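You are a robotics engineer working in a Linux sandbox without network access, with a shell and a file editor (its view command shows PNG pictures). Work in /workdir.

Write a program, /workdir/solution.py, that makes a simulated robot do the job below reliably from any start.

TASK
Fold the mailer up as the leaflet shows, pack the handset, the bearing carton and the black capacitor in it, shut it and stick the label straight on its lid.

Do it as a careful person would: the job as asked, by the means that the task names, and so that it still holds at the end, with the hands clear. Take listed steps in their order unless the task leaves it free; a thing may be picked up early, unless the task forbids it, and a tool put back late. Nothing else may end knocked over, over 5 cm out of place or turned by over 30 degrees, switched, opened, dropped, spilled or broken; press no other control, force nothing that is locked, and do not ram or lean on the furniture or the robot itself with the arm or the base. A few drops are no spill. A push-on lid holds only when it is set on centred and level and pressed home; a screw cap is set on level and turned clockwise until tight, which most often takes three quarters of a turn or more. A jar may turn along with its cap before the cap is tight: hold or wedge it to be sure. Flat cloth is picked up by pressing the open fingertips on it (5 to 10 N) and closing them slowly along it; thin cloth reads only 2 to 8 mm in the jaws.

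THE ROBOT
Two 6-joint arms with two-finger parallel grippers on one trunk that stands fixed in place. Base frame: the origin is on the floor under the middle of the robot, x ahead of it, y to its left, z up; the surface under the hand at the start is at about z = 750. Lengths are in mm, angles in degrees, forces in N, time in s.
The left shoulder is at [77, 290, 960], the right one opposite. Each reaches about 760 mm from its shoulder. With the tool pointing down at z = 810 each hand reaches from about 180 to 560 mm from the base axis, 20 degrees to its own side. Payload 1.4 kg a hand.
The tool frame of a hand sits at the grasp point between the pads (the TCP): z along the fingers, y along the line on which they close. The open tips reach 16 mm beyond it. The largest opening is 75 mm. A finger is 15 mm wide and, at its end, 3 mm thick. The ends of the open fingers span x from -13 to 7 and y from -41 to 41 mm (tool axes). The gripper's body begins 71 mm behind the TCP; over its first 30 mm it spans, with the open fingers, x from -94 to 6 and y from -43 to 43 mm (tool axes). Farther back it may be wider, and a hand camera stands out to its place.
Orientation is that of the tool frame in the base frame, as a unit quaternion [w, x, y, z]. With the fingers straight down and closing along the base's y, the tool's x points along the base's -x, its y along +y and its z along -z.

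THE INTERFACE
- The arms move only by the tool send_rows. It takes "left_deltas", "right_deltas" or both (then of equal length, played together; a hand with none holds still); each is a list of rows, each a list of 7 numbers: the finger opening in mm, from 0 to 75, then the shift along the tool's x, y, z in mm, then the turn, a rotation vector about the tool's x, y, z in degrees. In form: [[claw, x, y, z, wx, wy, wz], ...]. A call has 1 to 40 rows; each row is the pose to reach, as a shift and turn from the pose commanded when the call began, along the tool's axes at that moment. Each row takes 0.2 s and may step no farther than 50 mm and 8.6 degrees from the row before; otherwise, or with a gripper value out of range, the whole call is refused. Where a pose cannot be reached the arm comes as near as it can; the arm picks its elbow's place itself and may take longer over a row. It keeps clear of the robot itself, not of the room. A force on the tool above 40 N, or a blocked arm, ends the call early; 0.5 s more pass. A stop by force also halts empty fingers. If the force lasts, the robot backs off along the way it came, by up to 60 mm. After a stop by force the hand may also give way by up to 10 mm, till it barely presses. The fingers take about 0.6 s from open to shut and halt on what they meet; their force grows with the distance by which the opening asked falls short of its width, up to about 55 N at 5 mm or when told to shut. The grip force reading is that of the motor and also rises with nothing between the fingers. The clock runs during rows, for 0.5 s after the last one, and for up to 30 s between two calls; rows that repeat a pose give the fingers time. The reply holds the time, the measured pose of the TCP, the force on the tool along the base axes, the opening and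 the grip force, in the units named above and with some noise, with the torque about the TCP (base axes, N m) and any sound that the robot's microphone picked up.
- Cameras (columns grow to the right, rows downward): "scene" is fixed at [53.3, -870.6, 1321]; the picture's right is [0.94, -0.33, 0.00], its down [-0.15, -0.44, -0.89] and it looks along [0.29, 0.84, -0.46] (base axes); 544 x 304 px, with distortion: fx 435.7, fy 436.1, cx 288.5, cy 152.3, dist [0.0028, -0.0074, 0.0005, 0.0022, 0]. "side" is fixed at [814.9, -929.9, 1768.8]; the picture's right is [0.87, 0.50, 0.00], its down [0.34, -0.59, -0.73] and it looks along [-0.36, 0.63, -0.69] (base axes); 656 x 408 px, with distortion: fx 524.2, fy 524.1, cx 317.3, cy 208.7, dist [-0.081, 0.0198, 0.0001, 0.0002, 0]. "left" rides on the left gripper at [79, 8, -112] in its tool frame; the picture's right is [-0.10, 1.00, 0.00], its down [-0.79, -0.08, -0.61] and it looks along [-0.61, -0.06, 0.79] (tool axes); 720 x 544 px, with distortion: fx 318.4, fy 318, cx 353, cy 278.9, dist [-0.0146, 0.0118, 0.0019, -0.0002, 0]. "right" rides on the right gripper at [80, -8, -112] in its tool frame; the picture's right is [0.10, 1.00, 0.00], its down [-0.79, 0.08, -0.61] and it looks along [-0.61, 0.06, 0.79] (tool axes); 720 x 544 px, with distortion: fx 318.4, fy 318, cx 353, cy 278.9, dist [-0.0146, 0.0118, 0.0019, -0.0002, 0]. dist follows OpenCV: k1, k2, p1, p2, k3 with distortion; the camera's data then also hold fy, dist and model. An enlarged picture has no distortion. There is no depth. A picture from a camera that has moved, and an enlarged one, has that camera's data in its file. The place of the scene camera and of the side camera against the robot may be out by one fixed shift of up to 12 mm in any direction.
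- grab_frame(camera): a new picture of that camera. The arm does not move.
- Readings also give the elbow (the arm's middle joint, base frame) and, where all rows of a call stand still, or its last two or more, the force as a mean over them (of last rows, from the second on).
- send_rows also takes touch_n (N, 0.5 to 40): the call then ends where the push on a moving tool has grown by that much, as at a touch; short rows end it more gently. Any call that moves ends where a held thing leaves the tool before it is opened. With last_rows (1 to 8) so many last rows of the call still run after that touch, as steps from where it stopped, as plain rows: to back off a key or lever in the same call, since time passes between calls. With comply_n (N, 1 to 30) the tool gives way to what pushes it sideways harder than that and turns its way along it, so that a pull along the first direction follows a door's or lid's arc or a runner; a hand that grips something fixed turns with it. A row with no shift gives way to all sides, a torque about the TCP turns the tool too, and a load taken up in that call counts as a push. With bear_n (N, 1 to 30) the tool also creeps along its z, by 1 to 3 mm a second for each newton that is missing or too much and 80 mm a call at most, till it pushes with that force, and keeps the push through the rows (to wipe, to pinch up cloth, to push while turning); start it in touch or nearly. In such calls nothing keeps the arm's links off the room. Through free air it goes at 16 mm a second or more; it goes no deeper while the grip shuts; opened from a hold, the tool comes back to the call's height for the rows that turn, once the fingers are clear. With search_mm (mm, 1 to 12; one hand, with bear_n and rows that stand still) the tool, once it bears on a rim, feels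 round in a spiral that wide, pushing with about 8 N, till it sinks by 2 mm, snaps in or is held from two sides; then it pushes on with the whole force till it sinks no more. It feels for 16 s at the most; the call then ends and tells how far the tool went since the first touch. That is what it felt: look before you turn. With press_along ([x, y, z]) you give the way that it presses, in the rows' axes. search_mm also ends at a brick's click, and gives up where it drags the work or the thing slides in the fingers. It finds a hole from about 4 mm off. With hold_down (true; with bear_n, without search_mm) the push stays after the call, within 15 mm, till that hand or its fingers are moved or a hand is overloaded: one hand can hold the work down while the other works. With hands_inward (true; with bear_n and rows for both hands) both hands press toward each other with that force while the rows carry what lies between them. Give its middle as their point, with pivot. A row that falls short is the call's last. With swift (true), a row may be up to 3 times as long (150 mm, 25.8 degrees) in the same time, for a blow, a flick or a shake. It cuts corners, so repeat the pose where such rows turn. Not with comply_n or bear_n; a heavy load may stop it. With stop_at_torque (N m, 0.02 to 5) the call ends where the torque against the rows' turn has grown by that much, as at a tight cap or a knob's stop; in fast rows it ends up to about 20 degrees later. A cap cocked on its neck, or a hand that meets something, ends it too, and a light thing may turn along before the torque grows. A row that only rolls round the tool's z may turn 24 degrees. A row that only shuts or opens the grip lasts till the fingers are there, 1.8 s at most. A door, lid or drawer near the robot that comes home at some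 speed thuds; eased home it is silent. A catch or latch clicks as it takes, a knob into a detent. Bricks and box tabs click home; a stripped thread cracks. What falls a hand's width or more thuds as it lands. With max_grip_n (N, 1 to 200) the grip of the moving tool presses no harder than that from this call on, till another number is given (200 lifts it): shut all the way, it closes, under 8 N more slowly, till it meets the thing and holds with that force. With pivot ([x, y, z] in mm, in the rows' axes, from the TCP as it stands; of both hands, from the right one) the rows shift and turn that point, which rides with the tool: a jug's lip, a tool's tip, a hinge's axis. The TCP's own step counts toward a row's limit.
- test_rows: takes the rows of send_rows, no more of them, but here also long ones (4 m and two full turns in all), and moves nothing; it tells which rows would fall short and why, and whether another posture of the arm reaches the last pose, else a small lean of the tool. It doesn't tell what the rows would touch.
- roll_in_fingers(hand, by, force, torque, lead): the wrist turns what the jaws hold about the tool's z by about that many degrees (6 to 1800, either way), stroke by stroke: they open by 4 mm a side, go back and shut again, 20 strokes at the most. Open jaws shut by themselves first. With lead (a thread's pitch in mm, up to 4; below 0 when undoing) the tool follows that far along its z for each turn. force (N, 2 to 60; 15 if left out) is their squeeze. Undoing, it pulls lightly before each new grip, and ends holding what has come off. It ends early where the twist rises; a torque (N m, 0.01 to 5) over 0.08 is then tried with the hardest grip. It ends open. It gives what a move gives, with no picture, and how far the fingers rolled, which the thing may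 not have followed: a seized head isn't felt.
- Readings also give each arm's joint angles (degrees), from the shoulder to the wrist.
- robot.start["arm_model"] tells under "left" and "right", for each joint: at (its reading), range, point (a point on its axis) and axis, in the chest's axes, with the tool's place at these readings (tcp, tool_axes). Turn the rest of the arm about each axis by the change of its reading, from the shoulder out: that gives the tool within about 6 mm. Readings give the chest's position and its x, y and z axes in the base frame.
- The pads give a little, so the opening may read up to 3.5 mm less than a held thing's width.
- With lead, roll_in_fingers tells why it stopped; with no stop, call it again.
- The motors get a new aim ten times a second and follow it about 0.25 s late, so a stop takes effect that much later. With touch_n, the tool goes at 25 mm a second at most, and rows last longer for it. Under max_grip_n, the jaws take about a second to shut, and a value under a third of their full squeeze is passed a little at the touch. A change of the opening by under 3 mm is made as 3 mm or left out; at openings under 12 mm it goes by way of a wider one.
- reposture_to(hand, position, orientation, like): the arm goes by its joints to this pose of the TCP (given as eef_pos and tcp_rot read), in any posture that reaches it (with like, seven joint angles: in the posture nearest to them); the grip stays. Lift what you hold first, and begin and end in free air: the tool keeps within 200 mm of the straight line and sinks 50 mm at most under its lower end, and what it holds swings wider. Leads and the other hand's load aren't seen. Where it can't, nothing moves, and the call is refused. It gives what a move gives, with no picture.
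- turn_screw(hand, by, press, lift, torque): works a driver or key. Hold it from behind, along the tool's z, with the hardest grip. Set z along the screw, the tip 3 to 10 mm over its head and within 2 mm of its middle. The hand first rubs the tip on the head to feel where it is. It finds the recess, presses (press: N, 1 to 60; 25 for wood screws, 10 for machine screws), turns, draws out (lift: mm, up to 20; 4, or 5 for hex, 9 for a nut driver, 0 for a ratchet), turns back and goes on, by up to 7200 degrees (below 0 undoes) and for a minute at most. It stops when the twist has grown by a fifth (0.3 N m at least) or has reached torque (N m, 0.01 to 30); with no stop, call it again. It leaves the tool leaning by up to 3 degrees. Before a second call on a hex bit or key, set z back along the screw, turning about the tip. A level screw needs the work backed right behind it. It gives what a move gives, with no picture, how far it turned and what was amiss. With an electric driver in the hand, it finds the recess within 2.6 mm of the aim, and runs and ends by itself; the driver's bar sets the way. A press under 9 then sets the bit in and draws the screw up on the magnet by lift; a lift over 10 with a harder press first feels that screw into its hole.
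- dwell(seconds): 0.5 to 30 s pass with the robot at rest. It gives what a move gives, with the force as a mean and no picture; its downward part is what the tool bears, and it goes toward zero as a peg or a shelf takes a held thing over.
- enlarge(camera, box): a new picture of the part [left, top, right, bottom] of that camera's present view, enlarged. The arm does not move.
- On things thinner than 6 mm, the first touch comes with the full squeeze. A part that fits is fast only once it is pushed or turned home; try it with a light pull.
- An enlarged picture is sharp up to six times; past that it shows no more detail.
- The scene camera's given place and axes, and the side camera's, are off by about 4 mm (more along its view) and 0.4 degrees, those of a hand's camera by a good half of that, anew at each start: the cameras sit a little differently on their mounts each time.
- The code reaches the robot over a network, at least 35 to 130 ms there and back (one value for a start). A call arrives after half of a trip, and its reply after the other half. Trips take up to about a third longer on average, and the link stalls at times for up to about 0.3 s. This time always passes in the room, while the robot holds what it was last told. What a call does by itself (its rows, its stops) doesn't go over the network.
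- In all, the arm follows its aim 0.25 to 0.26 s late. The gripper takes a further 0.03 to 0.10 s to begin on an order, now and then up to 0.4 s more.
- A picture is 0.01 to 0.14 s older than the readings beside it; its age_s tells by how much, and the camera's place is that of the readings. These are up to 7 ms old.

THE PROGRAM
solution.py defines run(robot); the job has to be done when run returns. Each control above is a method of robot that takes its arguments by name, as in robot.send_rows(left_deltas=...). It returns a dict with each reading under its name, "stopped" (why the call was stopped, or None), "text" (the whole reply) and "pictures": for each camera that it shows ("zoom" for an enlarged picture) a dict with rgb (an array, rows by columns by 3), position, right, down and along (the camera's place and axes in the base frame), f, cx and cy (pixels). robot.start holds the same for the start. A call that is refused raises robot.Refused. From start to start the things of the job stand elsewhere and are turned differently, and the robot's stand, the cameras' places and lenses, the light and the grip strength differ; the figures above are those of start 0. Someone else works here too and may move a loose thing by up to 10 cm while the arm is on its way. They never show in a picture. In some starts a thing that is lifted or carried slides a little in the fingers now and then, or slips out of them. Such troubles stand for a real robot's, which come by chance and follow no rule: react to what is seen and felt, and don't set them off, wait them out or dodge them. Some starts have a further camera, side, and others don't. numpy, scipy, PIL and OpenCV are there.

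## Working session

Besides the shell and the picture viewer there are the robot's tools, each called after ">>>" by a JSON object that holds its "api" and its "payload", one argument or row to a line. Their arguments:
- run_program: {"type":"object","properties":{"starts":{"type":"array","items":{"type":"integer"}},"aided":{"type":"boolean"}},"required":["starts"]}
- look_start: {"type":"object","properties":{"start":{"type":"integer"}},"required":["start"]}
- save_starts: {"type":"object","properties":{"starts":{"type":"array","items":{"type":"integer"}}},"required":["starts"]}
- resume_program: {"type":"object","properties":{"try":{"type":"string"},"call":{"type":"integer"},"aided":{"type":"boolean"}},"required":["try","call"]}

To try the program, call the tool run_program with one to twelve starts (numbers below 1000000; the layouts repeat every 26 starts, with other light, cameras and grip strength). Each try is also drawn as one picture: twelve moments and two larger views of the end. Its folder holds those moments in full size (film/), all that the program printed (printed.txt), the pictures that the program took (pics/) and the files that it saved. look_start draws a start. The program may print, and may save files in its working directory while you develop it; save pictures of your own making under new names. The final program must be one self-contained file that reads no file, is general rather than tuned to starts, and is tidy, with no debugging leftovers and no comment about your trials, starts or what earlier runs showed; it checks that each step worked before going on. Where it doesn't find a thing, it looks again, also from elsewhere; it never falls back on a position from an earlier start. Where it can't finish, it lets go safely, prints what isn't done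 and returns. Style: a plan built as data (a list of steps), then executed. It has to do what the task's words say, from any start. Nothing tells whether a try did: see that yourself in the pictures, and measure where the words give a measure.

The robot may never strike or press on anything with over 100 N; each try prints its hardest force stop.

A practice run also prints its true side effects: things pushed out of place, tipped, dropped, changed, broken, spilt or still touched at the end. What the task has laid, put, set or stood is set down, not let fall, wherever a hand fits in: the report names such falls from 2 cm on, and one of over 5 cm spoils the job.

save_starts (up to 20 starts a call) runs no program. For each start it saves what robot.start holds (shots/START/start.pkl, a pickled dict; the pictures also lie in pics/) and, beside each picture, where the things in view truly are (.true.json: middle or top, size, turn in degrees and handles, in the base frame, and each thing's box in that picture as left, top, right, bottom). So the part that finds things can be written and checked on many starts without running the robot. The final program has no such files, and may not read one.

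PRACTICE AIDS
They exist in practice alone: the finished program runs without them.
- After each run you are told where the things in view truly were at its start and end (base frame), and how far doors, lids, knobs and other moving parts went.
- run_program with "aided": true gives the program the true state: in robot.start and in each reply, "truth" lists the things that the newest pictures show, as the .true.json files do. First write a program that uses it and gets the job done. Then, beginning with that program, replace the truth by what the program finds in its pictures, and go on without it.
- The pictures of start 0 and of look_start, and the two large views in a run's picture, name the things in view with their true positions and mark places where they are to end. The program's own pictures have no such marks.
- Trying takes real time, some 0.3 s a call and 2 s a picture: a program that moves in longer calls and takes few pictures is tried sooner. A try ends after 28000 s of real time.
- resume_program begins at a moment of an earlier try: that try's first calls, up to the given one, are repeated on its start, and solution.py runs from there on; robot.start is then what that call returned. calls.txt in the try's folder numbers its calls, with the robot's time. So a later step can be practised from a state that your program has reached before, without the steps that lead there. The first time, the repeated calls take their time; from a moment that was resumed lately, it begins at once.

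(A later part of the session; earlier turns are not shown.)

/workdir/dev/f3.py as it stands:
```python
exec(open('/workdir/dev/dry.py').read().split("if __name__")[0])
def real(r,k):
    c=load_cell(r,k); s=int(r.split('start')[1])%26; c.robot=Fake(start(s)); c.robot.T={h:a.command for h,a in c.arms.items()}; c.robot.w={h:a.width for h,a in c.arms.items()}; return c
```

```bash
cd /workdir && cat sol/50_cell.py
```

```text
# ---------------------------------------------------------------------------- moving and looking

SHELF = block_cloud((120, 172), (-430, 430), (812, 858), 16)
MAST = np.array([30.0, 0.0])
SIGHT = unit((-0.35, 0, 0.94))      # the hand camera's clear line of sight, in the tool frame
FLAT_ON_BOARD = (8, 8, 0.3, 0.2, 0.2, 3)


class Cell:
    """The robot, and what it knows of the things before it."""

    def __init__(self, robot):
        self.robot = robot
        self.arms = {hand: Arm(hand) for hand in HANDS}
        self.mailer = None
        self.items = {}
        self.label = None
        self.label_grip = None          # how the right hand holds the label, while it does
        self.labelled = False
        self.edge = None
        self.end = 400.0                # the board reaches at least this far to the left
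        self.unseen = block_cloud((200, 700), (-600, 500), (LABEL_Z, LABEL_Z), 25)
        self.fixed = {name: picture for name, picture in robot.start['pictures'].items() if name not in HANDS}
        self.corrections = {}
        self.clicks = 0
        self.note(robot.start)
        for hand, arm in self.arms.items():
            arm.command, arm.goal = read_pose(robot.start, hand), arm.joints
            arm.mount = inv(arm.command) @ camera_pose(robot.start['pictures'][hand])

    def note(self, reply):
        self.clicks += str(reply.get('heard')).count('click')
        for hand, arm in self.arms.items():
            if hand + '_eef_pos' in reply:
                arm.joints = inverse(hand, read_pose(reply, hand))
                arm.width = reply[hand + '_gripper_width']
                arm.force = np.array(reply[hand + '_ft_force'])
        return reply

    # -- room

    def obstacles(self, hand, mailer=None, without=()):
        """Points on everything that this hand must keep clear of."""
        clouds = [(mailer or self.mailer).cloud(without), self.unseen]
        if 'other hand' not in without:
            clouds.append(self.arms[OTHER[hand]].cloud())
        for name, T in self.items.items():
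            if name not in without:
                length, width, height = ITEMS[name][0]
                clouds.append(apply(T, block_cloud((-length / 2, length / 2), (-width / 2, width / 2), (0, height), 9)))
        if self.label is not None:
            clouds.append(apply(self.label, block_cloud(*FEEDER, 12)))
            if 'label' not in without:
                clouds.append(apply(self.label, block_cloud((-50, 50), (-50, 50), (0, 0), 10)))
        return np.vstack(clouds)

    def room(self, hand, q, points, opening=None, touching=False):
        """How far a hand is from the points, the board, the walls and the robot's stand, up to 30 mm.

        A hand that is to touch something is granted the more, the nearer to its fingertips.
        """
        arm = self.arms[hand]
        frames, shape = arm.frames(q), arm.shape(opening)
        reach = (arm.opening if opening is None else opening) / 2

        def grant(local):
            away = np.linalg.norm(np.c_[local[:, 0] - TIP[0], abs(local[:, 1]) - reach, local[:, 2] - TIP[2]], axis=1)
            return (14 - 0.3 * away).clip(0, None) if touching else 0

        vertices = apply(frames[-1], shape.vertices)
        spheres = link_spheres(frames)
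        heights = vertices[:, 2] - BOARD_Z
        rooms = [shape.clearance(frames[-1], points, grant), link_clearance(spheres, points),
                 (heights + grant(shape.vertices) * (heights > -0.5) - 14 * touching * (heights <= -0.5)).min(),
                 self.end + WALL_GAP - max(vertices[:, 1].max(), spheres[:, 1].max() + 40)]
        if vertices[:, 0].min() < 215:
            rooms += [shape.clearance(frames[-1], SHELF), shape.clearance(forward(hand, q), SHELF),
                      np.linalg.norm(vertices[:, :2] - MAST, axis=1).min() - 70,
                      np.linalg.norm(spheres[:, :2] - MAST, axis=1).min() - 110]
        if self.edge is not None:
            rooms.append((self.edge + BOARD_DEPTH + 0.4 * (vertices[:, 2] - BOARD_Z) - vertices[:, 0]).min())
        return min(rooms)

    def cost(self, hand, T, points, opening, force, other):
        """What speaks against a working pose: little room, little reach, and a command near the other arm's."""
        arm = self.arms[hand]
        q = arm.readings_for(T)
        margin = joint_margin(q)
        room = self.room(hand, q, points, opening, touching=True) if margin > 3 else -np.inf
        if room < -3:
            return np.inf
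        sent = link_frames(hand, q + arm.lead_for(T, force) if force.any() else q)
        between = min(arm.shape(opening).clearance(sent[-1], other), link_clearance(link_spheres(sent), other))
        lacks = np.clip([16 - room, 5 - room, 14 - margin, 16 - between], 0, None)
        return lacks ** 2 @ (1 / 6, 3, 1 / 10, 1 / 12) + SIGN[hand] * T[1, 2]

    def refusal(self, hand, poses, forces):
        """The number of the first of these poses that the robot would not go to, or None."""
        arm = self.arms[hand]
        try:
            way = np.array([arm.goal, *self.route(hand, arm.readings_for(poses[0]), self.arms[OTHER[hand]].cloud(), tries=80)])
        except Trouble:
            return 0
        path = [*np.array([np.interp(np.linspace(0, len(way) - 1, 21), range(len(way)), joint) for joint in way.T]).T[1:],
                *(arm.readings_for(T) + arm.lead_for(T, force) for T, force in zip(poses, forces))]
        rows = [arm.row_to(forward(hand, within_range(q)), 0) for q in path]
        short = re.search(r'short: row (\d+)', self.robot.test_rows(**{hand + '_deltas': rows})['text'])
        return short and max(0, int(short[1]) - 21)

    def choose(self, hand, options, place, scenes, opening=0, change=None, penalties=0.0, forces=None, steady=2):
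        """The tool poses, one for each scene of obstacles, that leave most room and reach.

        place(option, k) gives an option's pose in scene k, or None. The same option serves throughout,
        unless change gives the costs of going from one to another after the steady first ones. With the
        forces that the fingertips will push with, the robot is asked whether it can do so beside the other arm.
        """
        stay = np.where(np.eye(len(options)), 0, np.inf)
        costs = np.array(np.broadcast_to(penalties, (len(scenes), len(options))), float)
        other = NOTHING if forces is None else self.arms[OTHER[hand]].sent_cloud()
        pushes = np.broadcast_to(ZERO if forces is None else forces, (len(scenes), 3))
        poses = {}
        for _ in range(25):
            total, choices = np.zeros(len(options)), []
            for k, (points, jaws) in enumerate(zip(scenes, np.broadcast_to(opening, len(scenes)))):
                ways = total[:, None] + (stay if change is None or k < steady else change)
                choices.append(ways.argmin(0))
                total = ways.min(0)
                for i in np.flatnonzero(np.isfinite(total + costs[k])):
                    if (k, i) not in poses:
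                        T = poses[k, i] = place(options[i], k)
                        costs[k, i] += np.inf if T is None else self.cost(hand, T, points, jaws, pushes[k], other)
                total += costs[k]
            if not np.isfinite(total.min()):
                break
            picks = [total.argmin()]
            for choice in choices[:0:-1]:
                picks.insert(0, choice[picks[0]])
            chosen = [poses[pick] for pick in enumerate(picks)]
            refused = None if forces is None else self.refusal(hand, chosen, pushes)
            if refused is None:
                return chosen
            for (k, i), T in poses.items():
                if k == refused and T is not None and np.linalg.norm(apply(T, WRIST) - apply(chosen[k], WRIST)) < 30:
                    costs[k, i] = np.inf
        raise Trouble(f'the {hand} hand has no room for its work')

    def route(self, hand, goal, points, wanted=12, tries=500):
        """A path of joint readings from where the arm was sent last to a goal, round the obstacles."""
        arm = self.arms[hand]
        start = arm.goal
        room = lambda q: self.room(hand, q, points)
        ends = [(apply(arm.tool(q), TIP), min(wanted, room(q) - 1)) for q in (start, goal)]

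        def free(a, b):
            count = int(max(abs(b - a) * (1, 1, 0.8, 0.6, 0.4, 0.25)) / 1.2) + 1
            for k in sorted(range(1, count + 1), key=lambda k: -(k & -k)):
                q = a + (b - a) * k / count
                tip = apply(arm.tool(q), TIP)
                if room(q) < min([wanted] + [least + 0.1 * np.linalg.norm(tip - end) for end, least in ends]):
                    return False
            return True

        if free(start, goal):
            return [goal]
        random = np.random.default_rng(0)
        trees = [[[start]], [[goal]]]
        for attempt in range(tries):
            grown, facing = trees[attempt % 2], trees[1 - attempt % 2]
            branch = grown[random.integers(len(grown)) if attempt > 20 else 0]
            T = arm.tool(branch[-1])
            outward = unit(UP - T[:3, 2] + (0, 0.4 * SIGN[hand], 0))
            shift = outward * random.uniform(20, 110) + random.normal(0, 15 + attempt / 8, 3)
            q = arm.readings_for(pose(shift) @ T @ pose(rotation=turn(random.normal(0, 4 + attempt / 20, 3))))
            if joint_margin(q) > 3 and free(branch[-1], q):
                grown.append(branch + [q])
                for far in sorted(facing, key=lambda path: len(path) * 20 + abs(path[-1] - q).sum())[:3]:
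                    if free(q, far[-1]):
                        path = grown[-1] + far[::-1]
                        return (path[::-1] if attempt % 2 else path)[1:]
        raise Trouble(f'the {hand} hand finds no way to {np.round(arm.tool(goal)[:3, 3])}')

    # -- motion

    def commands_for(self, hand, path, speed):
        """The poses to command along a path of (joint readings, lead), and the time at each."""
        arm = self.arms[hand]
        poses = [arm.command]
        for point in path:
            length, angle = gap(forward(hand, arm.goal), forward(hand, point[0]))
            for q, lead in np.linspace((arm.goal, arm.lead), point, int(max(length / 12, angle / 3)) + 2)[1:]:
                arm.heading = np.where(abs(q - arm.goal) > 0.05, np.sign(q - arm.goal), arm.heading)
                arm.goal, arm.lead = q, lead
                poses.append(forward(hand, within_range(q + lead + 0.7 * FRICTION * arm.heading)))
        gaps = np.array([gap(a, b) for a, b in zip(poses, poses[1:])])
        return poses, np.r_[0, np.cumsum(np.maximum(gaps[:, 0] / speed, gaps[:, 1] / min(speed / 2, 40)) + 1e-6)]

    def drive(self, paths, speed=60, wait=0, opening=None, **options):
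        """Send hands together along paths of joint readings, at a speed in mm/s; the jaws go evenly to an opening."""
        commands = {hand: self.commands_for(hand, path, speed) for hand, path in paths.items()}
        strides = np.ones(int(np.ceil(max(clock[-1] for _, clock in commands.values()) / 0.2)) + (speed > 80))
        strides[[0, -1]] = 0.5 if speed > 80 else 1
        progress = np.r_[np.cumsum(strides) / strides.sum(), np.ones(round(wait / 0.2))]
        rows, jaws, count = {}, {}, len(progress)
        for hand, (poses, clock) in commands.items():
            places = np.interp(progress * clock[-1], clock, np.arange(len(poses)))
            rows[hand] = [blend(poses[k], poses[k + 1], p - k) for p in places for k in [min(int(p), len(poses) - 2)]]
            arm = self.arms[hand]
            jaws[hand] = np.interp(progress, (0, 1), (arm.opening, arm.opening if opening is None else opening))
            arm.opening = jaws[hand][-1]
        first = 0
        while first < count:
            last = min([count, first + 40] + [k for hand, poses in rows.items() for k in range(first, count)
                                              if gap(self.arms[hand].command, poses[k])[1] > 165])
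            deltas = {hand + '_deltas': list(map(self.arms[hand].row_to, poses[first:last], jaws[hand][first:last]))
                      for hand, poses in rows.items()}
            verdict = self.robot.test_rows(**deltas)['text']
            if 'every row' not in verdict:
                for hand in rows:
                    arm = self.arms[hand]
                    arm.goal = inverse(hand, arm.command) - arm.lead
                raise OutOfReach(verdict[:300])
            reply = self.note(self.robot.send_rows(**deltas, **options))
            for hand, poses in rows.items():
                self.arms[hand].command = poses[last - 1]
                self.arms[hand].adrift |= f'{hand} hand out of reach' in reply['text']
            first = last
            if reply['stopped']:
                for hand, arm in self.arms.items():
                    arm.command, arm.goal, arm.lead = read_pose(reply, hand), arm.joints, np.zeros(6)
                raise (Slip if 'held thing' in reply['stopped'] else Trouble)(reply['stopped'])
        return reply

    def path_through(self, hand, poses, forces=None):
        """Straight lines through true poses; the command leads by what makes the fingertips push with the forces."""
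        arm = self.arms[hand]
        path, last, lead = [], arm.target(), arm.lead
        for k, T in enumerate(poses):
            before = lead
            if forces is not None:
                lead = arm.lead_for(T, np.broadcast_to(forces, (len(poses), 3))[k])
            length, angle = gap(last, T)
            shares = np.linspace(0, 1, int(max(length / 15, angle / 5)) + 2)[1:]
            path += [(arm.readings_for(blend(last, T, share)), before + share * (lead - before)) for share in shares]
            last = T
        return path

    def glide(self, hand, poses, forces=None, speed=60, wait=0, **options):
        return self.drive({hand: self.path_through(hand, poses, forces)}, speed, wait, **options)

    def wait(self, seconds):
        self.note(self.robot.dwell(seconds=seconds))

    def miss(self, hand):
        """From where the fingertips are to where they were sent."""
        arm = self.arms[hand]
        return apply(arm.target(), TIP) - arm.tip()

    def settle(self, hand, within=1.0, tries=2):
        """Command beyond the goal by what the soft joints fall short."""
        arm = self.arms[hand]
        for _ in range(tries):
            miss = np.linalg.norm(self.miss(hand))
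            if miss < within:
                break
            if miss > 16:
                raise Trouble(f'the {hand} hand is held up by something')
            self.drive({hand: [(arm.goal, arm.lead + arm.goal - arm.joints)]})

    def push_force(self, hand, direction):
        """The force along a direction that it takes to make up what the fingertips fall short."""
        torques = joint_torques(hand, self.arms[hand].goal, direction)
        return self.miss(hand) @ direction / (1000 * (torques ** 2 / STIFFNESS).sum())

    def grip(self, hand, opening, force=200, wait=0.6):
        arm = self.arms[hand]
        arm.opening = opening
        self.drive({hand: [(arm.goal, arm.lead)]}, wait=wait, max_grip_n=force)
        return arm.width

    def travel(self, hand, T, opening=None, speed=200, without=()):
        """Go through free air to a pose; the fingers take their opening on the way."""
        arm = self.arms[hand]
        final = arm.opening if opening is None else opening
        widest = max(arm.opening, final)
        for wanted in (12, 28):
            try:
                arm.opening = widest
                path = self.route(hand, arm.readings_for(T), self.obstacles(hand, without=without), wanted)
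                arm.opening = final
                self.drive({hand: [(q, np.zeros(6)) for q in path]}, speed)
                break
            except OutOfReach:
                if wanted > 12:
                    raise
        if arm.adrift:
            arm.command, arm.adrift = forward(hand, arm.joints + FRICTION * arm.heading), False
            self.drive({hand: [(arm.goal, arm.lead)]})

    def touches(self, hand):
        tip = apply(self.arms[hand].target(), TIP)
        return np.linalg.norm(self.mailer.cloud() - tip, axis=1).min() < 14

    def pinches(self, hand):
        return self.arms[hand].opening == 0 and self.arms[hand].width > 0.6

    def approach(self, hand, T, opening=None, **options):
        """Go up to the mailer and, unless the other hand holds it, make sure that it is still there."""
        self.travel(hand, T, opening, **options)
        if not self.touches(OTHER[hand]):
            believed = self.mailer
            self.look([hand], floor_doubt=(10, 10, 0.3, 0.2, 0.2, 4))
            if np.greater(gap(believed.floor, self.mailer.floor), (9, 5)).any():
                raise Trouble('the mailer has moved')
            self.mailer = believed

    # -- sight

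    def view(self, camera, focus=None):
        """A new picture with the arms left out of it; a fixed camera is enlarged on some points, or on the mailer."""
        if camera in HANDS:
            picture = self.note(self.robot.grab_frame(camera=camera))['pictures'][camera]
            view = View(picture, self.arms[camera].camera())
        else:
            whole = View(self.fixed[camera])
            pixels = whole.project(self.mailer.cloud() if focus is None else focus)
            half = whole.size * min(0.5, ((np.ptp(pixels, axis=0) / 2 + 22) / whole.size).max())
            middle = ((pixels.min(0) + pixels.max(0)) / 2).clip(half, whole.size - half)
            box = [float(v) for v in (*(middle - half), *(middle + half))]
            picture = self.note(self.robot.enlarge(camera=camera, box=box))['pictures']['zoom']
            view = View(picture, self.corrections.get(camera, np.eye(4)) @ camera_pose(picture), (1.0, 0.08))
        for hand, arm in self.arms.items():
            frames = arm.frames(arm.joints)
            view.hide([apply(frames[-1], part) for part in arm.shape(arm.width).parts])
            if hand != camera:
                joints = [F[:3, 3] for F in frames[:5]] + [link_spheres(frames)[0]]
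                ball = corners((-36, 36), (-36, 36), (-36, 36))
                view.hide([np.vstack([ball + a, ball + b]) for a, b in zip(joints[1:], joints[2:])])
        return view

    def vantage(self, hand, target, distance=260, heading=None, lean=20, mailer=None, beside=NOTHING):
        """The nearest pose from which a hand's camera looks at a target, leaning about so."""
        arm = self.arms[hand]
        points = np.vstack([self.obstacles(hand, mailer), beside])
        wish = aim(-40 * SIGN[hand] if heading is None else heading, lean, 0)[:, 2]
        options = []
        for h, l, s in product(range(-180, 180, 30), (0, 15, 30, 45, 60), range(-180, 180, 30)):
            R = aim(h, l, s)
            off = np.degrees(np.arccos(min(1, R @ SIGHT @ wish)))
            if off < 35 and (l or not h):
                for far in (distance, distance + 50):
                    q = arm.readings_for(at(target - far * R @ SIGHT, R, arm.mount[:3, 3]))
                    options.append((2 * off + 0.4 * (far - distance) + 0.5 * abs(q - arm.goal).max(), q))
        for _, q in sorted(options, key=lambda option: option[0]):
            if joint_margin(q) > 4 and self.room(hand, q, points) > 22:
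                return arm.tool(q)
        raise Trouble(f'the {hand} hand cannot look at {np.round(target)}')

    def look(self, cameras, angle_doubt=None, floor_doubt=FLAT_ON_BOARD):
        """Measure the mailer anew; angle_doubt names the creases that may have moved."""
        views = [self.view(camera) for camera in (*cameras, *self.corrections)]
        believed = self.mailer.level() if floor_doubt[2] <= 1 else self.mailer
        mailer, share = track_mailer(views, believed, floor_doubt, angle_doubt or {})
        if share < 0.4:
            raise Trouble('the mailer is not where it should be')
        self.mailer = mailer
```

```bash
cd /workdir && cat sol/20_arm.py sol/90_plan.py; cat dev/f10.py; cat dev/dry_rest.txt | tail -60
```

```text
# ---------------------------------------------------------------------------- the arms' build

HANDS = ('left', 'right')
SIGN = {'left': 1, 'right': -1}
OTHER = {'left': 'right', 'right': 'left'}
JOINT_RANGE = np.array([[-148, 173], [-88, 118], [22, 167], [-88, 88], [2, 178], [-118, 118]], float)
STIFFNESS = np.array([80, 80, 80, 30, 15, 10.0])           # N m per radian
FRICTION = np.array([0.2, 0.75, 0.52, 0.34, 0.34, 0.32])   # degrees by which a joint trails
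SAG = np.array([0, 0.04, 0.12, 0.4, 0.3, 0.2])             # degrees per N m that no reading shows
MASSES = ((1.47, (0, 0, 132)), (0.98, (125, 0, 55)), (0.47, (0, 0, -40)), (0.4, (0, 0, -20)), (0.7, (-40, 0, -100)))
TIP = np.array([-1.0, 0.0, 14.0])
WRIST = np.array([-44, 0, -166.3])
FINGER = ((0, 12.6, 3), (40, 43, 8), (53, 53, 13), (71, 99, 21), (87, 99, 25))   # height, width, thickness


def link_frames(hand, q):
    """Frames of the turret, upper arm, forearm, wrist link, roll motor and tool."""
    s = SIGN[hand]
    turret = pose((60, 300 * s, 960), rz(-s * q[0]))
    upper = turret @ pose((20, 0, 0), ry(q[1]))
    fore = upper @ pose((0, 0, 264), ry(q[2] - 90))
    wrist = fore @ pose((245, 0, 60), ry(q[3] - 90))
    motor = wrist @ pose((0, 0, -74), rx(s * (q[4] - 90)))
    tool = motor @ pose(rotation=rz(s * q[5])) @ pose((-44, 0, -166.3), DOWN)
    return turret, upper, fore, wrist, motor, tool


def forward(hand, q):
    return link_frames(hand, q)[-1]


def inverse(hand, T):
    """Joint angles for a tool pose; the elbow is stretched where the pose is too far away."""
    s = SIGN[hand]
    w = apply(T, WRIST) - (60, 300 * s, 960)
    yaw = np.degrees(np.arctan2(w[1], w[0]))
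    M = rz(-yaw) @ T[:3, :3] @ DOWN
    pitch = np.arctan2(M[0, 2], M[2, 2])
    side = np.degrees(np.arcsin(min(1, max(-1, -M[1, 2]))))
    roll = np.degrees(np.arctan2(M[1, 0], M[1, 1]))
    r = np.hypot(w[0], w[1]) - 20 + 74 * np.sin(pitch)
    z = w[2] + 74 * np.cos(pitch)
    fore = np.hypot(245, 60)
    c = min(1, max(-1, (r * r + z * z - 264 ** 2 - fore ** 2) / (2 * 264 * fore)))
    bend = np.arccos(c)
    q2 = np.degrees(np.arctan2(r, z) - np.arctan2(fore * np.sin(bend), 264 + fore * c))
    q3 = np.degrees(bend + np.arctan2(60, 245))
    return np.array([-s * yaw, q2, q3, 180 + np.degrees(pitch) - q2 - q3, 90 + s * side, s * roll])


def within_range(q):
    return q.clip(JOINT_RANGE[:, 0] + 0.5, JOINT_RANGE[:, 1] - 0.5)


def read_pose(reading, hand):
    w, x, y, z = reading[hand + '_tcp_rot']
    return pose(reading[hand + '_eef_pos'], Rotation.from_quat([x, y, z, w]).as_matrix())


def at(point, rotation, tip=TIP):
    """The tool pose that has the fingertips at a point."""
    return pose(np.asarray(point, float) - rotation @ tip, rotation)


def joint_margin(q):
    return min((q - JOINT_RANGE[:, 0]).min(), (JOINT_RANGE[:, 1] - q).min())


def joint_axes(hand, frames):
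    """Direction of, and a point on, each joint's axis."""
    turret, upper, fore, wrist, motor, _ = frames
    s = SIGN[hand]
    axes = [-s * UP, upper[:3, 1], fore[:3, 1], wrist[:3, 1], s * motor[:3, 0], s * motor[:3, 2]]
    return np.array(axes), np.array([F[:3, 3] for F in (turret, upper, fore, wrist, motor, motor)])


def joint_torques(hand, q, force):
    """What each joint must give, in N m, for the fingertips to push with a force."""
    frames = link_frames(hand, q)
    axes, origins = joint_axes(hand, frames)
    return (np.cross(apply(frames[-1], TIP) - origins, force) * axes).sum(1) / 1000


def sag(hand, q):
    """How far the arm's own weight bends each joint."""
    frames = link_frames(hand, q)
    axes, origins = joint_axes(hand, frames)
    mass = np.array([0] + [m for m, _ in MASSES])
    centres = np.array([(0, 0, 0)] + [apply(F, c) for F, (_, c) in zip(frames[1:], MASSES)])
    arms = np.triu(np.ones((6, 6))) * mass
    levers = arms @ centres - arms.sum(1)[:, None] * origins
    return SAG * 9.81e-3 * (levers[:, 0] * axes[:, 1] - levers[:, 1] * axes[:, 0])


class Shape:
    """A union of convex parts."""

    def __init__(self, parts):
        hulls = [np.unique(ConvexHull(part).equations.round(4), axis=0) for part in parts]
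        self.parts = parts
        self.planes = np.vstack(hulls).astype(np.float32)
        self.starts = np.cumsum([0] + [len(hull) for hull in hulls[:-1]])
        self.vertices = np.vstack(parts)
        self.bounds = self.vertices.min(0) - 30, self.vertices.max(0) + 30
        self.cloud = np.unique(np.vstack([
            spaced(part[i], part[j], 14) for part in parts for face in ConvexHull(part).simplices
            for i, j in zip(face, np.roll(face, 1))]) // 9 * 9 + 4.5, axis=0)

    def distances(self, points):
        beyond = self.planes[:, :3] @ points.T.astype(np.float32) + self.planes[:, 3:]
        return np.maximum.reduceat(beyond, self.starts).min(0)

    def clearance(self, T, points, grant=lambda local: 0):
        """How far the shape, at a pose, is from the nearest point, up to 30 mm."""
        local = apply(inv(T), points)
        local = local[((local > self.bounds[0]) & (local < self.bounds[1])).all(1)]
        return (self.distances(local) + grant(local)).min(initial=30)


@lru_cache(maxsize=None)
def hand_shape(opening, load):
    """The gripper with its camera and the corners of what it carries, in the tool frame."""
    parts = [np.array(load)] if load else []
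    for s in (1, -1):
        cuts = [corners((5 - width, 5), (s * opening / 2, s * (opening / 2 + thick)), (16 - height,))
                for height, width, thick in FINGER]
        parts += [np.vstack(pair) for pair in zip(cuts, cuts[1:])]
    ring = [rz(a) @ (33, 0, 0) for a in range(0, 360, 45)]
    parts.append(corners((-94, 6), (-46, 46), (-71, -101)))
    parts.append(np.array([p + (-44, 0, z) for p in ring for z in (-101, -196)]))
    parts.append(corners((-15, 70), (-10, 10), (-104, -120)))
    parts.append(corners((62, 99), (-22, 22), (-93, -131)))
    return Shape(parts)


def link_spheres(frames):
    """Centres of spheres of 40 mm radius that cover the wrist with its motor, and the forearm."""
    fore, wrist, motor = (F[:3, 3] for F in frames[2:5])
    return np.vstack([apply(frames[3], [(74, 0, -74), (42, 0, -74)]), np.linspace(motor, wrist, 3), np.linspace(wrist, fore, 7)[1:]])


def link_clearance(spheres, points):
    near = points[((points > spheres.min(0) - 70) & (points < spheres.max(0) + 70)).all(1)]
    return np.linalg.norm(near[:, None] - spheres, axis=2).min(initial=70) - 40


def arm_cloud(frames, shape):
    shell = corners((-23, 23), (-23, 23), (-23, 23))
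    return np.vstack([apply(frames[-1], shape.cloud)] + [shell + centre for centre in link_spheres(frames)])


class Arm:
    """One arm: how its readings err, what it was told and where it is."""

    def __init__(self, hand):
        self.hand = hand
        self.errors = np.zeros(17)      # joint zeros, foot shift, foot tilt, camera shift, camera turn
        self.mount = np.eye(4)
        self.joints = np.zeros(6)
        self.command = np.eye(4)
        self.adrift = False             # the robot fell short of a row and took another pose for the command
        self.goal = np.zeros(6)
        self.lead = np.zeros(6)
        self.heading = np.zeros(6)
        self.opening = 75.0
        self.width = 75.0
        self.force = np.zeros(3)
        self.load = ()

    def foot(self):
        tilt = rx(self.errors[9]) @ ry(self.errors[10])
        return pose(self.errors[6:9]) @ about((60, 300 * SIGN[self.hand], 900), tilt)

    def frames(self, q):
        """True link frames at these readings."""
        foot = self.foot()
        return [foot @ F for F in link_frames(self.hand, q + self.errors[:6] + sag(self.hand, q))]

    def tool(self, q=None):
        return self.frames(self.joints if q is None else q)[-1]

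    def target(self):
        return self.tool(self.goal)

    def tip(self):
        return apply(self.tool(), TIP)

    def camera(self, q=None):
        return self.tool(q) @ pose(self.errors[11:14]) @ self.mount @ pose(rotation=turn(self.errors[14:17]))

    def readings_for(self, T):
        """The joint readings at which the tool truly has this pose."""
        q = inverse(self.hand, inv(self.foot()) @ T) - self.errors[:6]
        return q - sag(self.hand, q)

    def lead_for(self, T, force):
        """How far the joints must be sent beyond a pose for the fingertips to push with a force."""
        return np.degrees(joint_torques(self.hand, self.readings_for(T), force) / STIFFNESS)

    def row_to(self, T, opening):
        step = inv(self.command) @ T
        return [float(v) for v in (opening, *step[:3, 3], *turn_vector(step[:3, :3]))]

    def shape(self, opening=None):
        return hand_shape(int(np.ceil((self.opening if opening is None else opening) / 5) * 5), self.load)

    def carries(self, points):
        self.load = tuple(map(tuple, apply(inv(self.target()), points)))

    def cloud(self, q=None, opening=None):
        return arm_cloud(self.frames(self.joints if q is None else q), self.shape(opening))

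    def sent_cloud(self):
        """Points on the arm where it is commanded to be: that is what the robot keeps the other arm clear of."""
        return arm_cloud(link_frames(self.hand, self.goal + self.lead), self.shape())
# ---------------------------------------------------------------------------- the plan

Stage = namedtuple('Stage', 'job done creases steps')      # creases: those that a mishap in this stage may leave anywhere


def bent(*limits):
    """The check that creases, each followed by its least angle, are folded."""
    return lambda cell: all(cell.mailer.angles[crease] > least for crease, least in zip(limits[::2], limits[1::2]))


def side_stage(side, place):
    holder = OTHER[side]
    parts = [f'{side} {part}' for part in ('outer', 'top', 'inner', 'back ear', 'front ear')]
    return Stage(f'fold the {side} ears in and roll the {side} wall over them', lambda cell: rolled_in(cell, side), ['back', *parts],
                 [(hold_box, holder), (shift_box, holder, place), (square_back_wall, side), (fold_ear, side, 'back'),
                  (fold_ear, side, 'front'), (square_back_wall, side), (roll_side, side)])


def packing_stage(name):
    return Stage(f'pack the {name}', lambda cell: packed(cell, name) and not still_to_slide(cell, name), [],
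                 [(park, 'right'), (put_in, name), (slide_over, name)])


PLAN = [
    Stage('find the mailer, the items and the label', lambda cell: cell.label is not None, None,
          [(find_mailer,), (calibrate_arms,), (survey,)]),
    Stage('clear the space', lambda cell: not in_the_way(cell), [], [(clear_space,)]),
    Stage('lift the lid off the board', bent('back', 15), ['front', 'back', 'left wing'],
          [(slide_to_edge,), (clear_space,), (tip_blank,), (take_wing,), (bend_front_wall,), (carry_blank,), (bend_back_wall,)]),
    Stage('fold the back wall up', bent('back', UPRIGHT), ['back', 'lid', 'left wing'], [(retake_wing,), (raise_back_wall,)]),
    Stage('fold the front wall up', bent('front', UPRIGHT), ['front'], [(raise_front_wall,)]),
    side_stage('left', work_place),
    Stage('let the box go', lambda cell: not cell.pinches('right'), [], [(release_box, 'right')]),
    side_stage('right', place_off_feeder),
    Stage('draw the box to where it is packed', lambda cell: off_place(place_of(cell.mailer), packing_place(cell)) < 60, [],
          [(hold_box, 'left'), (shift_box, 'left', packing_place), (release_box, 'left')]),
    *map(packing_stage, PLACES),
    Stage('fold the tuck and the right wing in', bent('tuck', FLAPS['tuck'][2], 'right wing', FLAPS['right wing'][2]),
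          ['lid', 'tuck', 'right wing'],
          [(look_at_box,), (hold_lid, 'left', 'left wing'), (fold_flap, 'right', 'tuck'), (fold_flap, 'right', 'right wing'),
           (release_lid, 'left')]),
    Stage('fold the left wing in', bent('left wing', FLAPS['left wing'][2]), ['lid', 'tuck', 'left wing'],
          [(hold_lid, 'right', 'tuck'), (fold_flap, 'left', 'left wing'), (release_lid, 'right')]),
    Stage('shut the lid', bent('lid', SHUT - 4), ['lid', 'tuck'], [(shut_lid,), (press_lid,)]),
    Stage('peel the label off its feeder', lambda cell: cell.label_grip is not None, [], [(peel_label,)]),
    Stage('stick the label on the lid', lambda cell: cell.labelled, [], [(lay_label,), (stick_label,), (smooth_label,)]),
    Stage('leave the lid shut', bent('lid', SHUT - 4), ['lid'], [(shut_lid,), (press_lid,)]),
]


# ---------------------------------------------------------------------------- carrying it out

ATTEMPTS = 5


def free_hand(cell, hand):
    """Stop pressing, let go and draw back."""
    arm = cell.arms[hand]
    insist(cell, hand, arm.tool(), ZERO, 60)
    if arm.tip()[2] < BOARD_Z + 100 or cell.touches(hand):
        cell.grip(hand, min(75, arm.width + 14))
        for distance in (70, 35):
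            with suppress(Trouble):
                return insist(cell, hand, backed(arm.target(), distance), ZERO, 60)


def recover(cell, creases):
    """After a mishap: free the hands, but for one that holds the label, and see how the mailer lies now."""
    hands = [hand for hand in HANDS if hand == 'left' or cell.label_grip is None]
    for hand in hands:
        free_hand(cell, hand)
    if creases is None:
        return
    cell.mailer = cell.mailer.level()
    for height in (30, 110):
        with suppress(Trouble):
            for hand in hands:
                watch(cell, hand, height)
            cell.look(hands, dict.fromkeys(creases, 22), (30, 30, 0.3, 0.2, 0.2, 12))
            return cell.look(hands, dict.fromkeys(creases, 5))
    raise Trouble('the mailer is not to be seen')


def perform(cell, action, *arguments):
    action(cell, *arguments)


def carry_out(cell, stage):
    """Take a stage's steps and check its result; after a mishap, look again and try anew."""
    for _ in range(ATTEMPTS):
        try:
            for step in stage.steps:
                perform(cell, *step)
            if stage.done(cell):
                return True
            raise Trouble('the result is not as it should be')
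        except (Trouble, cell.robot.Refused) as trouble:
            print(f'Trying to {stage.job}: {trouble}')
        with suppress(Trouble, cell.robot.Refused):
            recover(cell, stage.creases)
            if stage.done(cell):
                return True
    return False


def run(robot):
    cell = Cell(robot)
    for number, stage in enumerate(PLAN):
        if not carry_out(cell, stage):
            print('Not done: ' + '; '.join(later.job for later in PLAN[number:]) + '.')
            break
    else:
        print('The mailer is folded, packed, shut and labelled.')
    for hand, action in product(HANDS, (free_hand, park)):
        with suppress(Trouble, robot.Refused):
            action(cell, hand)
exec(open('/workdir/dev/f6.py').read().split("if __name__")[0])
import inspect
def pair(P,w):
    C=[]
    for h in HANDS:
        F=list(link_frames(h,inverse(h,P[h]))); sg=SIGN[h]; M=np.diag([1,sg,1,1.]); A=np.array([f@M for f in F+[F[5]@pose((0,sg*w[h]/2,0)),F[5]@pose((0,-sg*w[h]/2,0))]])
        C.append(np.einsum('sij,sj->si',A[_L,:3],np.c_[_X[:,:3],np.ones(len(_X))]))
    D=np.linalg.norm(C[0][:,None]-C[1],axis=2)-_X[:,3][:,None]-_X[:,3]; i,j=np.unravel_index(D.argmin(),D.shape); return D.min(),i,j
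LOG=[]
def test_rows(s,**k):
    st=inspect.stack()
    if st[1].function=='drive':
        n=len(next(iter(k.values()))); G=[]
        for i in range(n):
            P={h:s.T[h]@pose(k[h+'_deltas'][i][1:4],turn(k[h+'_deltas'][i][4:7])) if h+'_deltas' in k else s.T[h] for h in HANDS}
            w={h:k[h+'_deltas'][i][0] if h+'_deltas' in k else s.w[h] for h in HANDS}
            G.append((*pair(P,w),P,w))
        g=min(G,key=lambda g:g[0]); f=[f for f in st[2:] if f.function not in ('glide','insist','travel','push_through','grip','settle')][0]
        LOG.append((g[0],'%s:%d'%(f.function,f.lineno),g[1],g[2],g[3],g[4]))
    return {'text':'every row'}
Fake.test_rows=test_rows
if __name__=='__main__':
  k0,k1=map(int,sys.argv[1:3]); ALL=[]
  for s in map(int,sys.argv[3:]):
    LOG.clear(); VERBOSE=False; c=dry(s,k0,k1); ALL+=[l for l in LOG if l[0]<12]
    for l in sorted(LOG,key=lambda l:l[0])[:4]: print('    g%.0f %s L%d:%s R%d:%s | %s | %s'%(l[0],l[1],_L[l[2]],_X[l[2],:3].round(),_L[l[3]],_X[l[3],:3].round(),describe(l[4]['left']),describe(l[4]['right'])))
  pickle.dump(ALL,open('/workdir/dev/close_%s.pkl'%sys.argv[3],'wb'))
    aside handset False [257. 289.] [410. 250.] 90
0 ok t804 cpu 51 refusals 0 [422.9 -45.3 762.8] 0
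2 FAILED 20 roll_side falls short: row 2 (other arm) ['roll_side', 'insist', 'glide', 'drive'] [435.6  47.5] -6
4 FAILED 20 roll_side falls short: row 22 (other arm) ['roll_side', 'seat_tabs', 'insist', 'glide', 'drive'] [418.1  -0.2] 2
6 FAILED 30 shift_box falls short: row 9 (other arm) ['shift_box', 'carry', 'glide', 'drive'] [425.5 135.2] 0
8 FAILED 20 roll_side falls short: row 3 (other arm) ['roll_side', 'glide', 'drive'] [421.4  -4.5] 2
10 FAILED 53 stick_label falls short: row 5 (other arm) ['stick_label', 'press_spots', 'glide', 'drive'] [425.5 -49.1] -4
12 ok t853 cpu 47 refusals 0 [427.6 -45.1 762.8] 2
14 FAILED 20 roll_side falls short: row 4 (other arm) ['roll_side', 'glide', 'drive'] [430.6  -6.4] 3
16 ok t795 cpu 62 refusals 1 [423.8  19.9 762.8] 1
18 FAILED 28 roll_side falls short: row 23 (other arm) ['roll_side', 'seat_tabs', 'insist', 'glide', 'drive'] [429.3  81. ] 0
20 FAILED 20 roll_side the left hand has no room for its work ['roll_side', 'roll_poses', 'choose', 'choose'] [423.  -56.7] -7
22 ok t786 cpu 38 refusals 0 [440.8   0.5 762.8] -1
24 ok t791 cpu 38 refusals 0 [433.2  -1.6 762.8] -1
1 FAILED 20 roll_side falls short: row 4 (other arm) ['roll_side', 'glide', 'drive'] [434.5  -9. ] 2
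    aside black capacitor False [239. 320.] [455. 295.] 90
3 ok t811 cpu 77 refusals 0 [433.1  -0.4 762.8] -2
5 ok t759 cpu 38 refusals 0 [434.2 -30.8 762.8] 0
7 FAILED 20 roll_side falls short: row 2 (other arm) ['roll_side', 'let_go', 'glide', 'drive'] [436.2 -40. ] 5
9 FAILED 18 fold_ear falls short: row 5 (other arm) ['fold_ear', 'fold_over', 'sweep', 'push_through', 'glide', 'drive'] [426.1  -1.5] -1
11 FAILED 20 roll_side falls short: row 1 (other arm) ['roll_side', 'glide', 'drive'] [424.7  47. ] 1
13 FAILED 20 roll_side falls short: row 2 (other arm) ['roll_side', 'insist', 'glide', 'drive'] [420.8   1.8] -3
15 FAILED 20 roll_side the left hand has no room for its work ['roll_side', 'roll_poses', 'choose', 'choose'] [425.7   1.1] 4
17 FAILED 20 roll_side falls short: row 2 (other arm) ['roll_side', 'insist', 'glide', 'drive'] [439.7  -0.8] 1
19 ok t813 cpu 62 refusals 0 [427.5 -26.8 762.8] 2
21 FAILED 20 roll_side the left hand has no room for its work ['roll_side', 'roll_poses', 'choose', 'choose'] [424.2   5.9] 2
23 ok t825 cpu 52 refusals 0 [426.1  -4.1 762.8] -1
25 ok t792 cpu 47 refusals 0 [425.4  -0.1 762.8] 0
```

```bash
cd /workdir && cat dev/f6.py | head -90; cat dev/dryall.sh; SEED=1 OMP_NUM_THREADS=1 python3 dev/f10.py 14 20 2 4 8 15
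```

```text
exec(open('/workdir/dev/f3.py').read())
def saved(s,k,seed=1):
    c=Cell.__new__(Cell); st,clock=pickle.load(open('/workdir/dev/st/%ds%d_%d.pkl'%(seed,s,k),'rb')); restore(c,st); c.robot=Fake(start(s))
    c.robot.T={h:a.command for h,a in c.arms.items()}; c.robot.w={h:a.width for h,a in c.arms.items()}; return c
if __name__=='__main__':
  for s in map(int,sys.argv[1:]):
    c=saved(s,13); states=stages(c.mailer,'front',overfold(87)); a=c.arms['left']; print(s,c.mailer.floor[:3,3],c.mailer.yaw(),c.mailer.angles['back'],c.mailer.angles['front'])
    later=thinned(np.vstack([c.obstacles('left',st) for st in states]))
    for p in ((26,76),(26,82),(26,95),(26,110)):
        R=[]
        for r in leaning(c,(34,45,51,57,63),15):
            T=standing(floor_points(c,p)[0],r); q=a.readings_for(T)
            if joint_margin(q)>8 and joint_margin(q+a.lead_for(T,-18*UP))>4:
                rm=c.room('left',q,later,0,True)
                if rm>3: R.append((rm,T,apply(inv(c.mailer.floor),apply(forward('left',q+a.lead_for(T,-18*UP)),WRIST))))
        R.sort(key=lambda r:-r[0]); print(p,' | '.join('%s r%.0f %s'%(describe(T),rm,w.round()) for rm,T,w in R[:7]))
# dryall.sh seed first last
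export OMP_NUM_THREADS=1 SEED=$1
python3 /workdir/dev/dry.py $2 $3 $(seq 0 2 25) > /workdir/dev/dryA.txt 2>&1 &
python3 /workdir/dev/dry.py $2 $3 $(seq 1 2 25) > /workdir/dev/dryB.txt 2>&1
wait; cat /workdir/dev/dryA.txt /workdir/dev/dryB.txt | cut -c1-260
2 ok t310 cpu 10 refusals 0 [427.1  52.9 762.8] 2
    g-10 let_go:131 L3:[  96.  -17. -100.] R3:[ 91. -15. -53.] | h-1 l37 s4 | h81 l25 s10
    g-10 roll_side:532 L3:[ 55.   0. -85.] R3:[  96.  -17. -100.] | h-0 l35 s2 | h83 l24 s8
    g-8 seat_tabs:476 L5:[ -7. -57. -67.] R6:[-62.  26. -31.] | h-1 l36 s3 | h81 l25 s10
    g-7 roll_side:531 L5:[ -7. -57. -67.] R5:[-95.  46. -66.] | h-0 l35 s2 | h95 l18 s-5
4 ok t287 cpu 10 refusals 0 [446.2  13.7 762.8] 2
    g2 roll_side:532 L3:[  96.  -17. -100.] R3:[  96.  -17. -100.] | h1 l33 s-0 | h90 l32 s2
    g5 seat_tabs:476 L3:[  96.  -17. -100.] R3:[  96.  -17. -100.] | h1 l33 s0 | h90 l32 s2
    g7 seat_tabs:478 L3:[  96.  -17. -100.] R5:[-95.  46. -66.] | h6 l26 s-6 | h90 l32 s2
    g9 let_go:131 L5:[-60. -50. -79.] R5:[-95.  46. -66.] | h-0 l35 s2 | h90 l32 s2
8 ok t336 cpu 10 refusals 0 [429.2  -0.3 762.8] 1
    g-1 roll_side:532 L3:[  96.  -17. -100.] R3:[  96.  -17. -100.] | h1 l35 s2 | h87 l30 s-1
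    g2 seat_tabs:476 L3:[  96.  -17. -100.] R3:[  96.  -17. -100.] | h1 l35 s2 | h85 l32 s2
    g4 seat_tabs:478 L3:[  96.  -17. -100.] R5:[-95.  46. -66.] | h6 l28 s-4 | h85 l32 s2
    g5 sweep:247 L3:[  96.  -17. -100.] R3:[ 91. -15. -53.] | h1 l46 s4 | h96 l25 s-11
15 ok t283 cpu 9 refusals 0 [428.4   1.8 762.8] 0
    g-21 seat_tabs:476 L3:[ 91. -15. -53.] R3:[ 91. -15. -53.] | h2 l34 s-6 | h85 l25 s8
    g-19 roll_side:532 L3:[ 91. -15. -53.] R3:[ 91. -15. -53.] | h3 l33 s-8 | h87 l24 s5
    g-14 roll_side:531 L3:[  96.  -17. -100.] R3:[ 91.  15. -53.] | h3 l33 s-8 | h100 l19 s-8
    g-13 seat_tabs:478 L3:[ 91. -15. -53.] R3:[ 91. -15. -53.] | h2 l34 s-6 | h85 l25 s8
```

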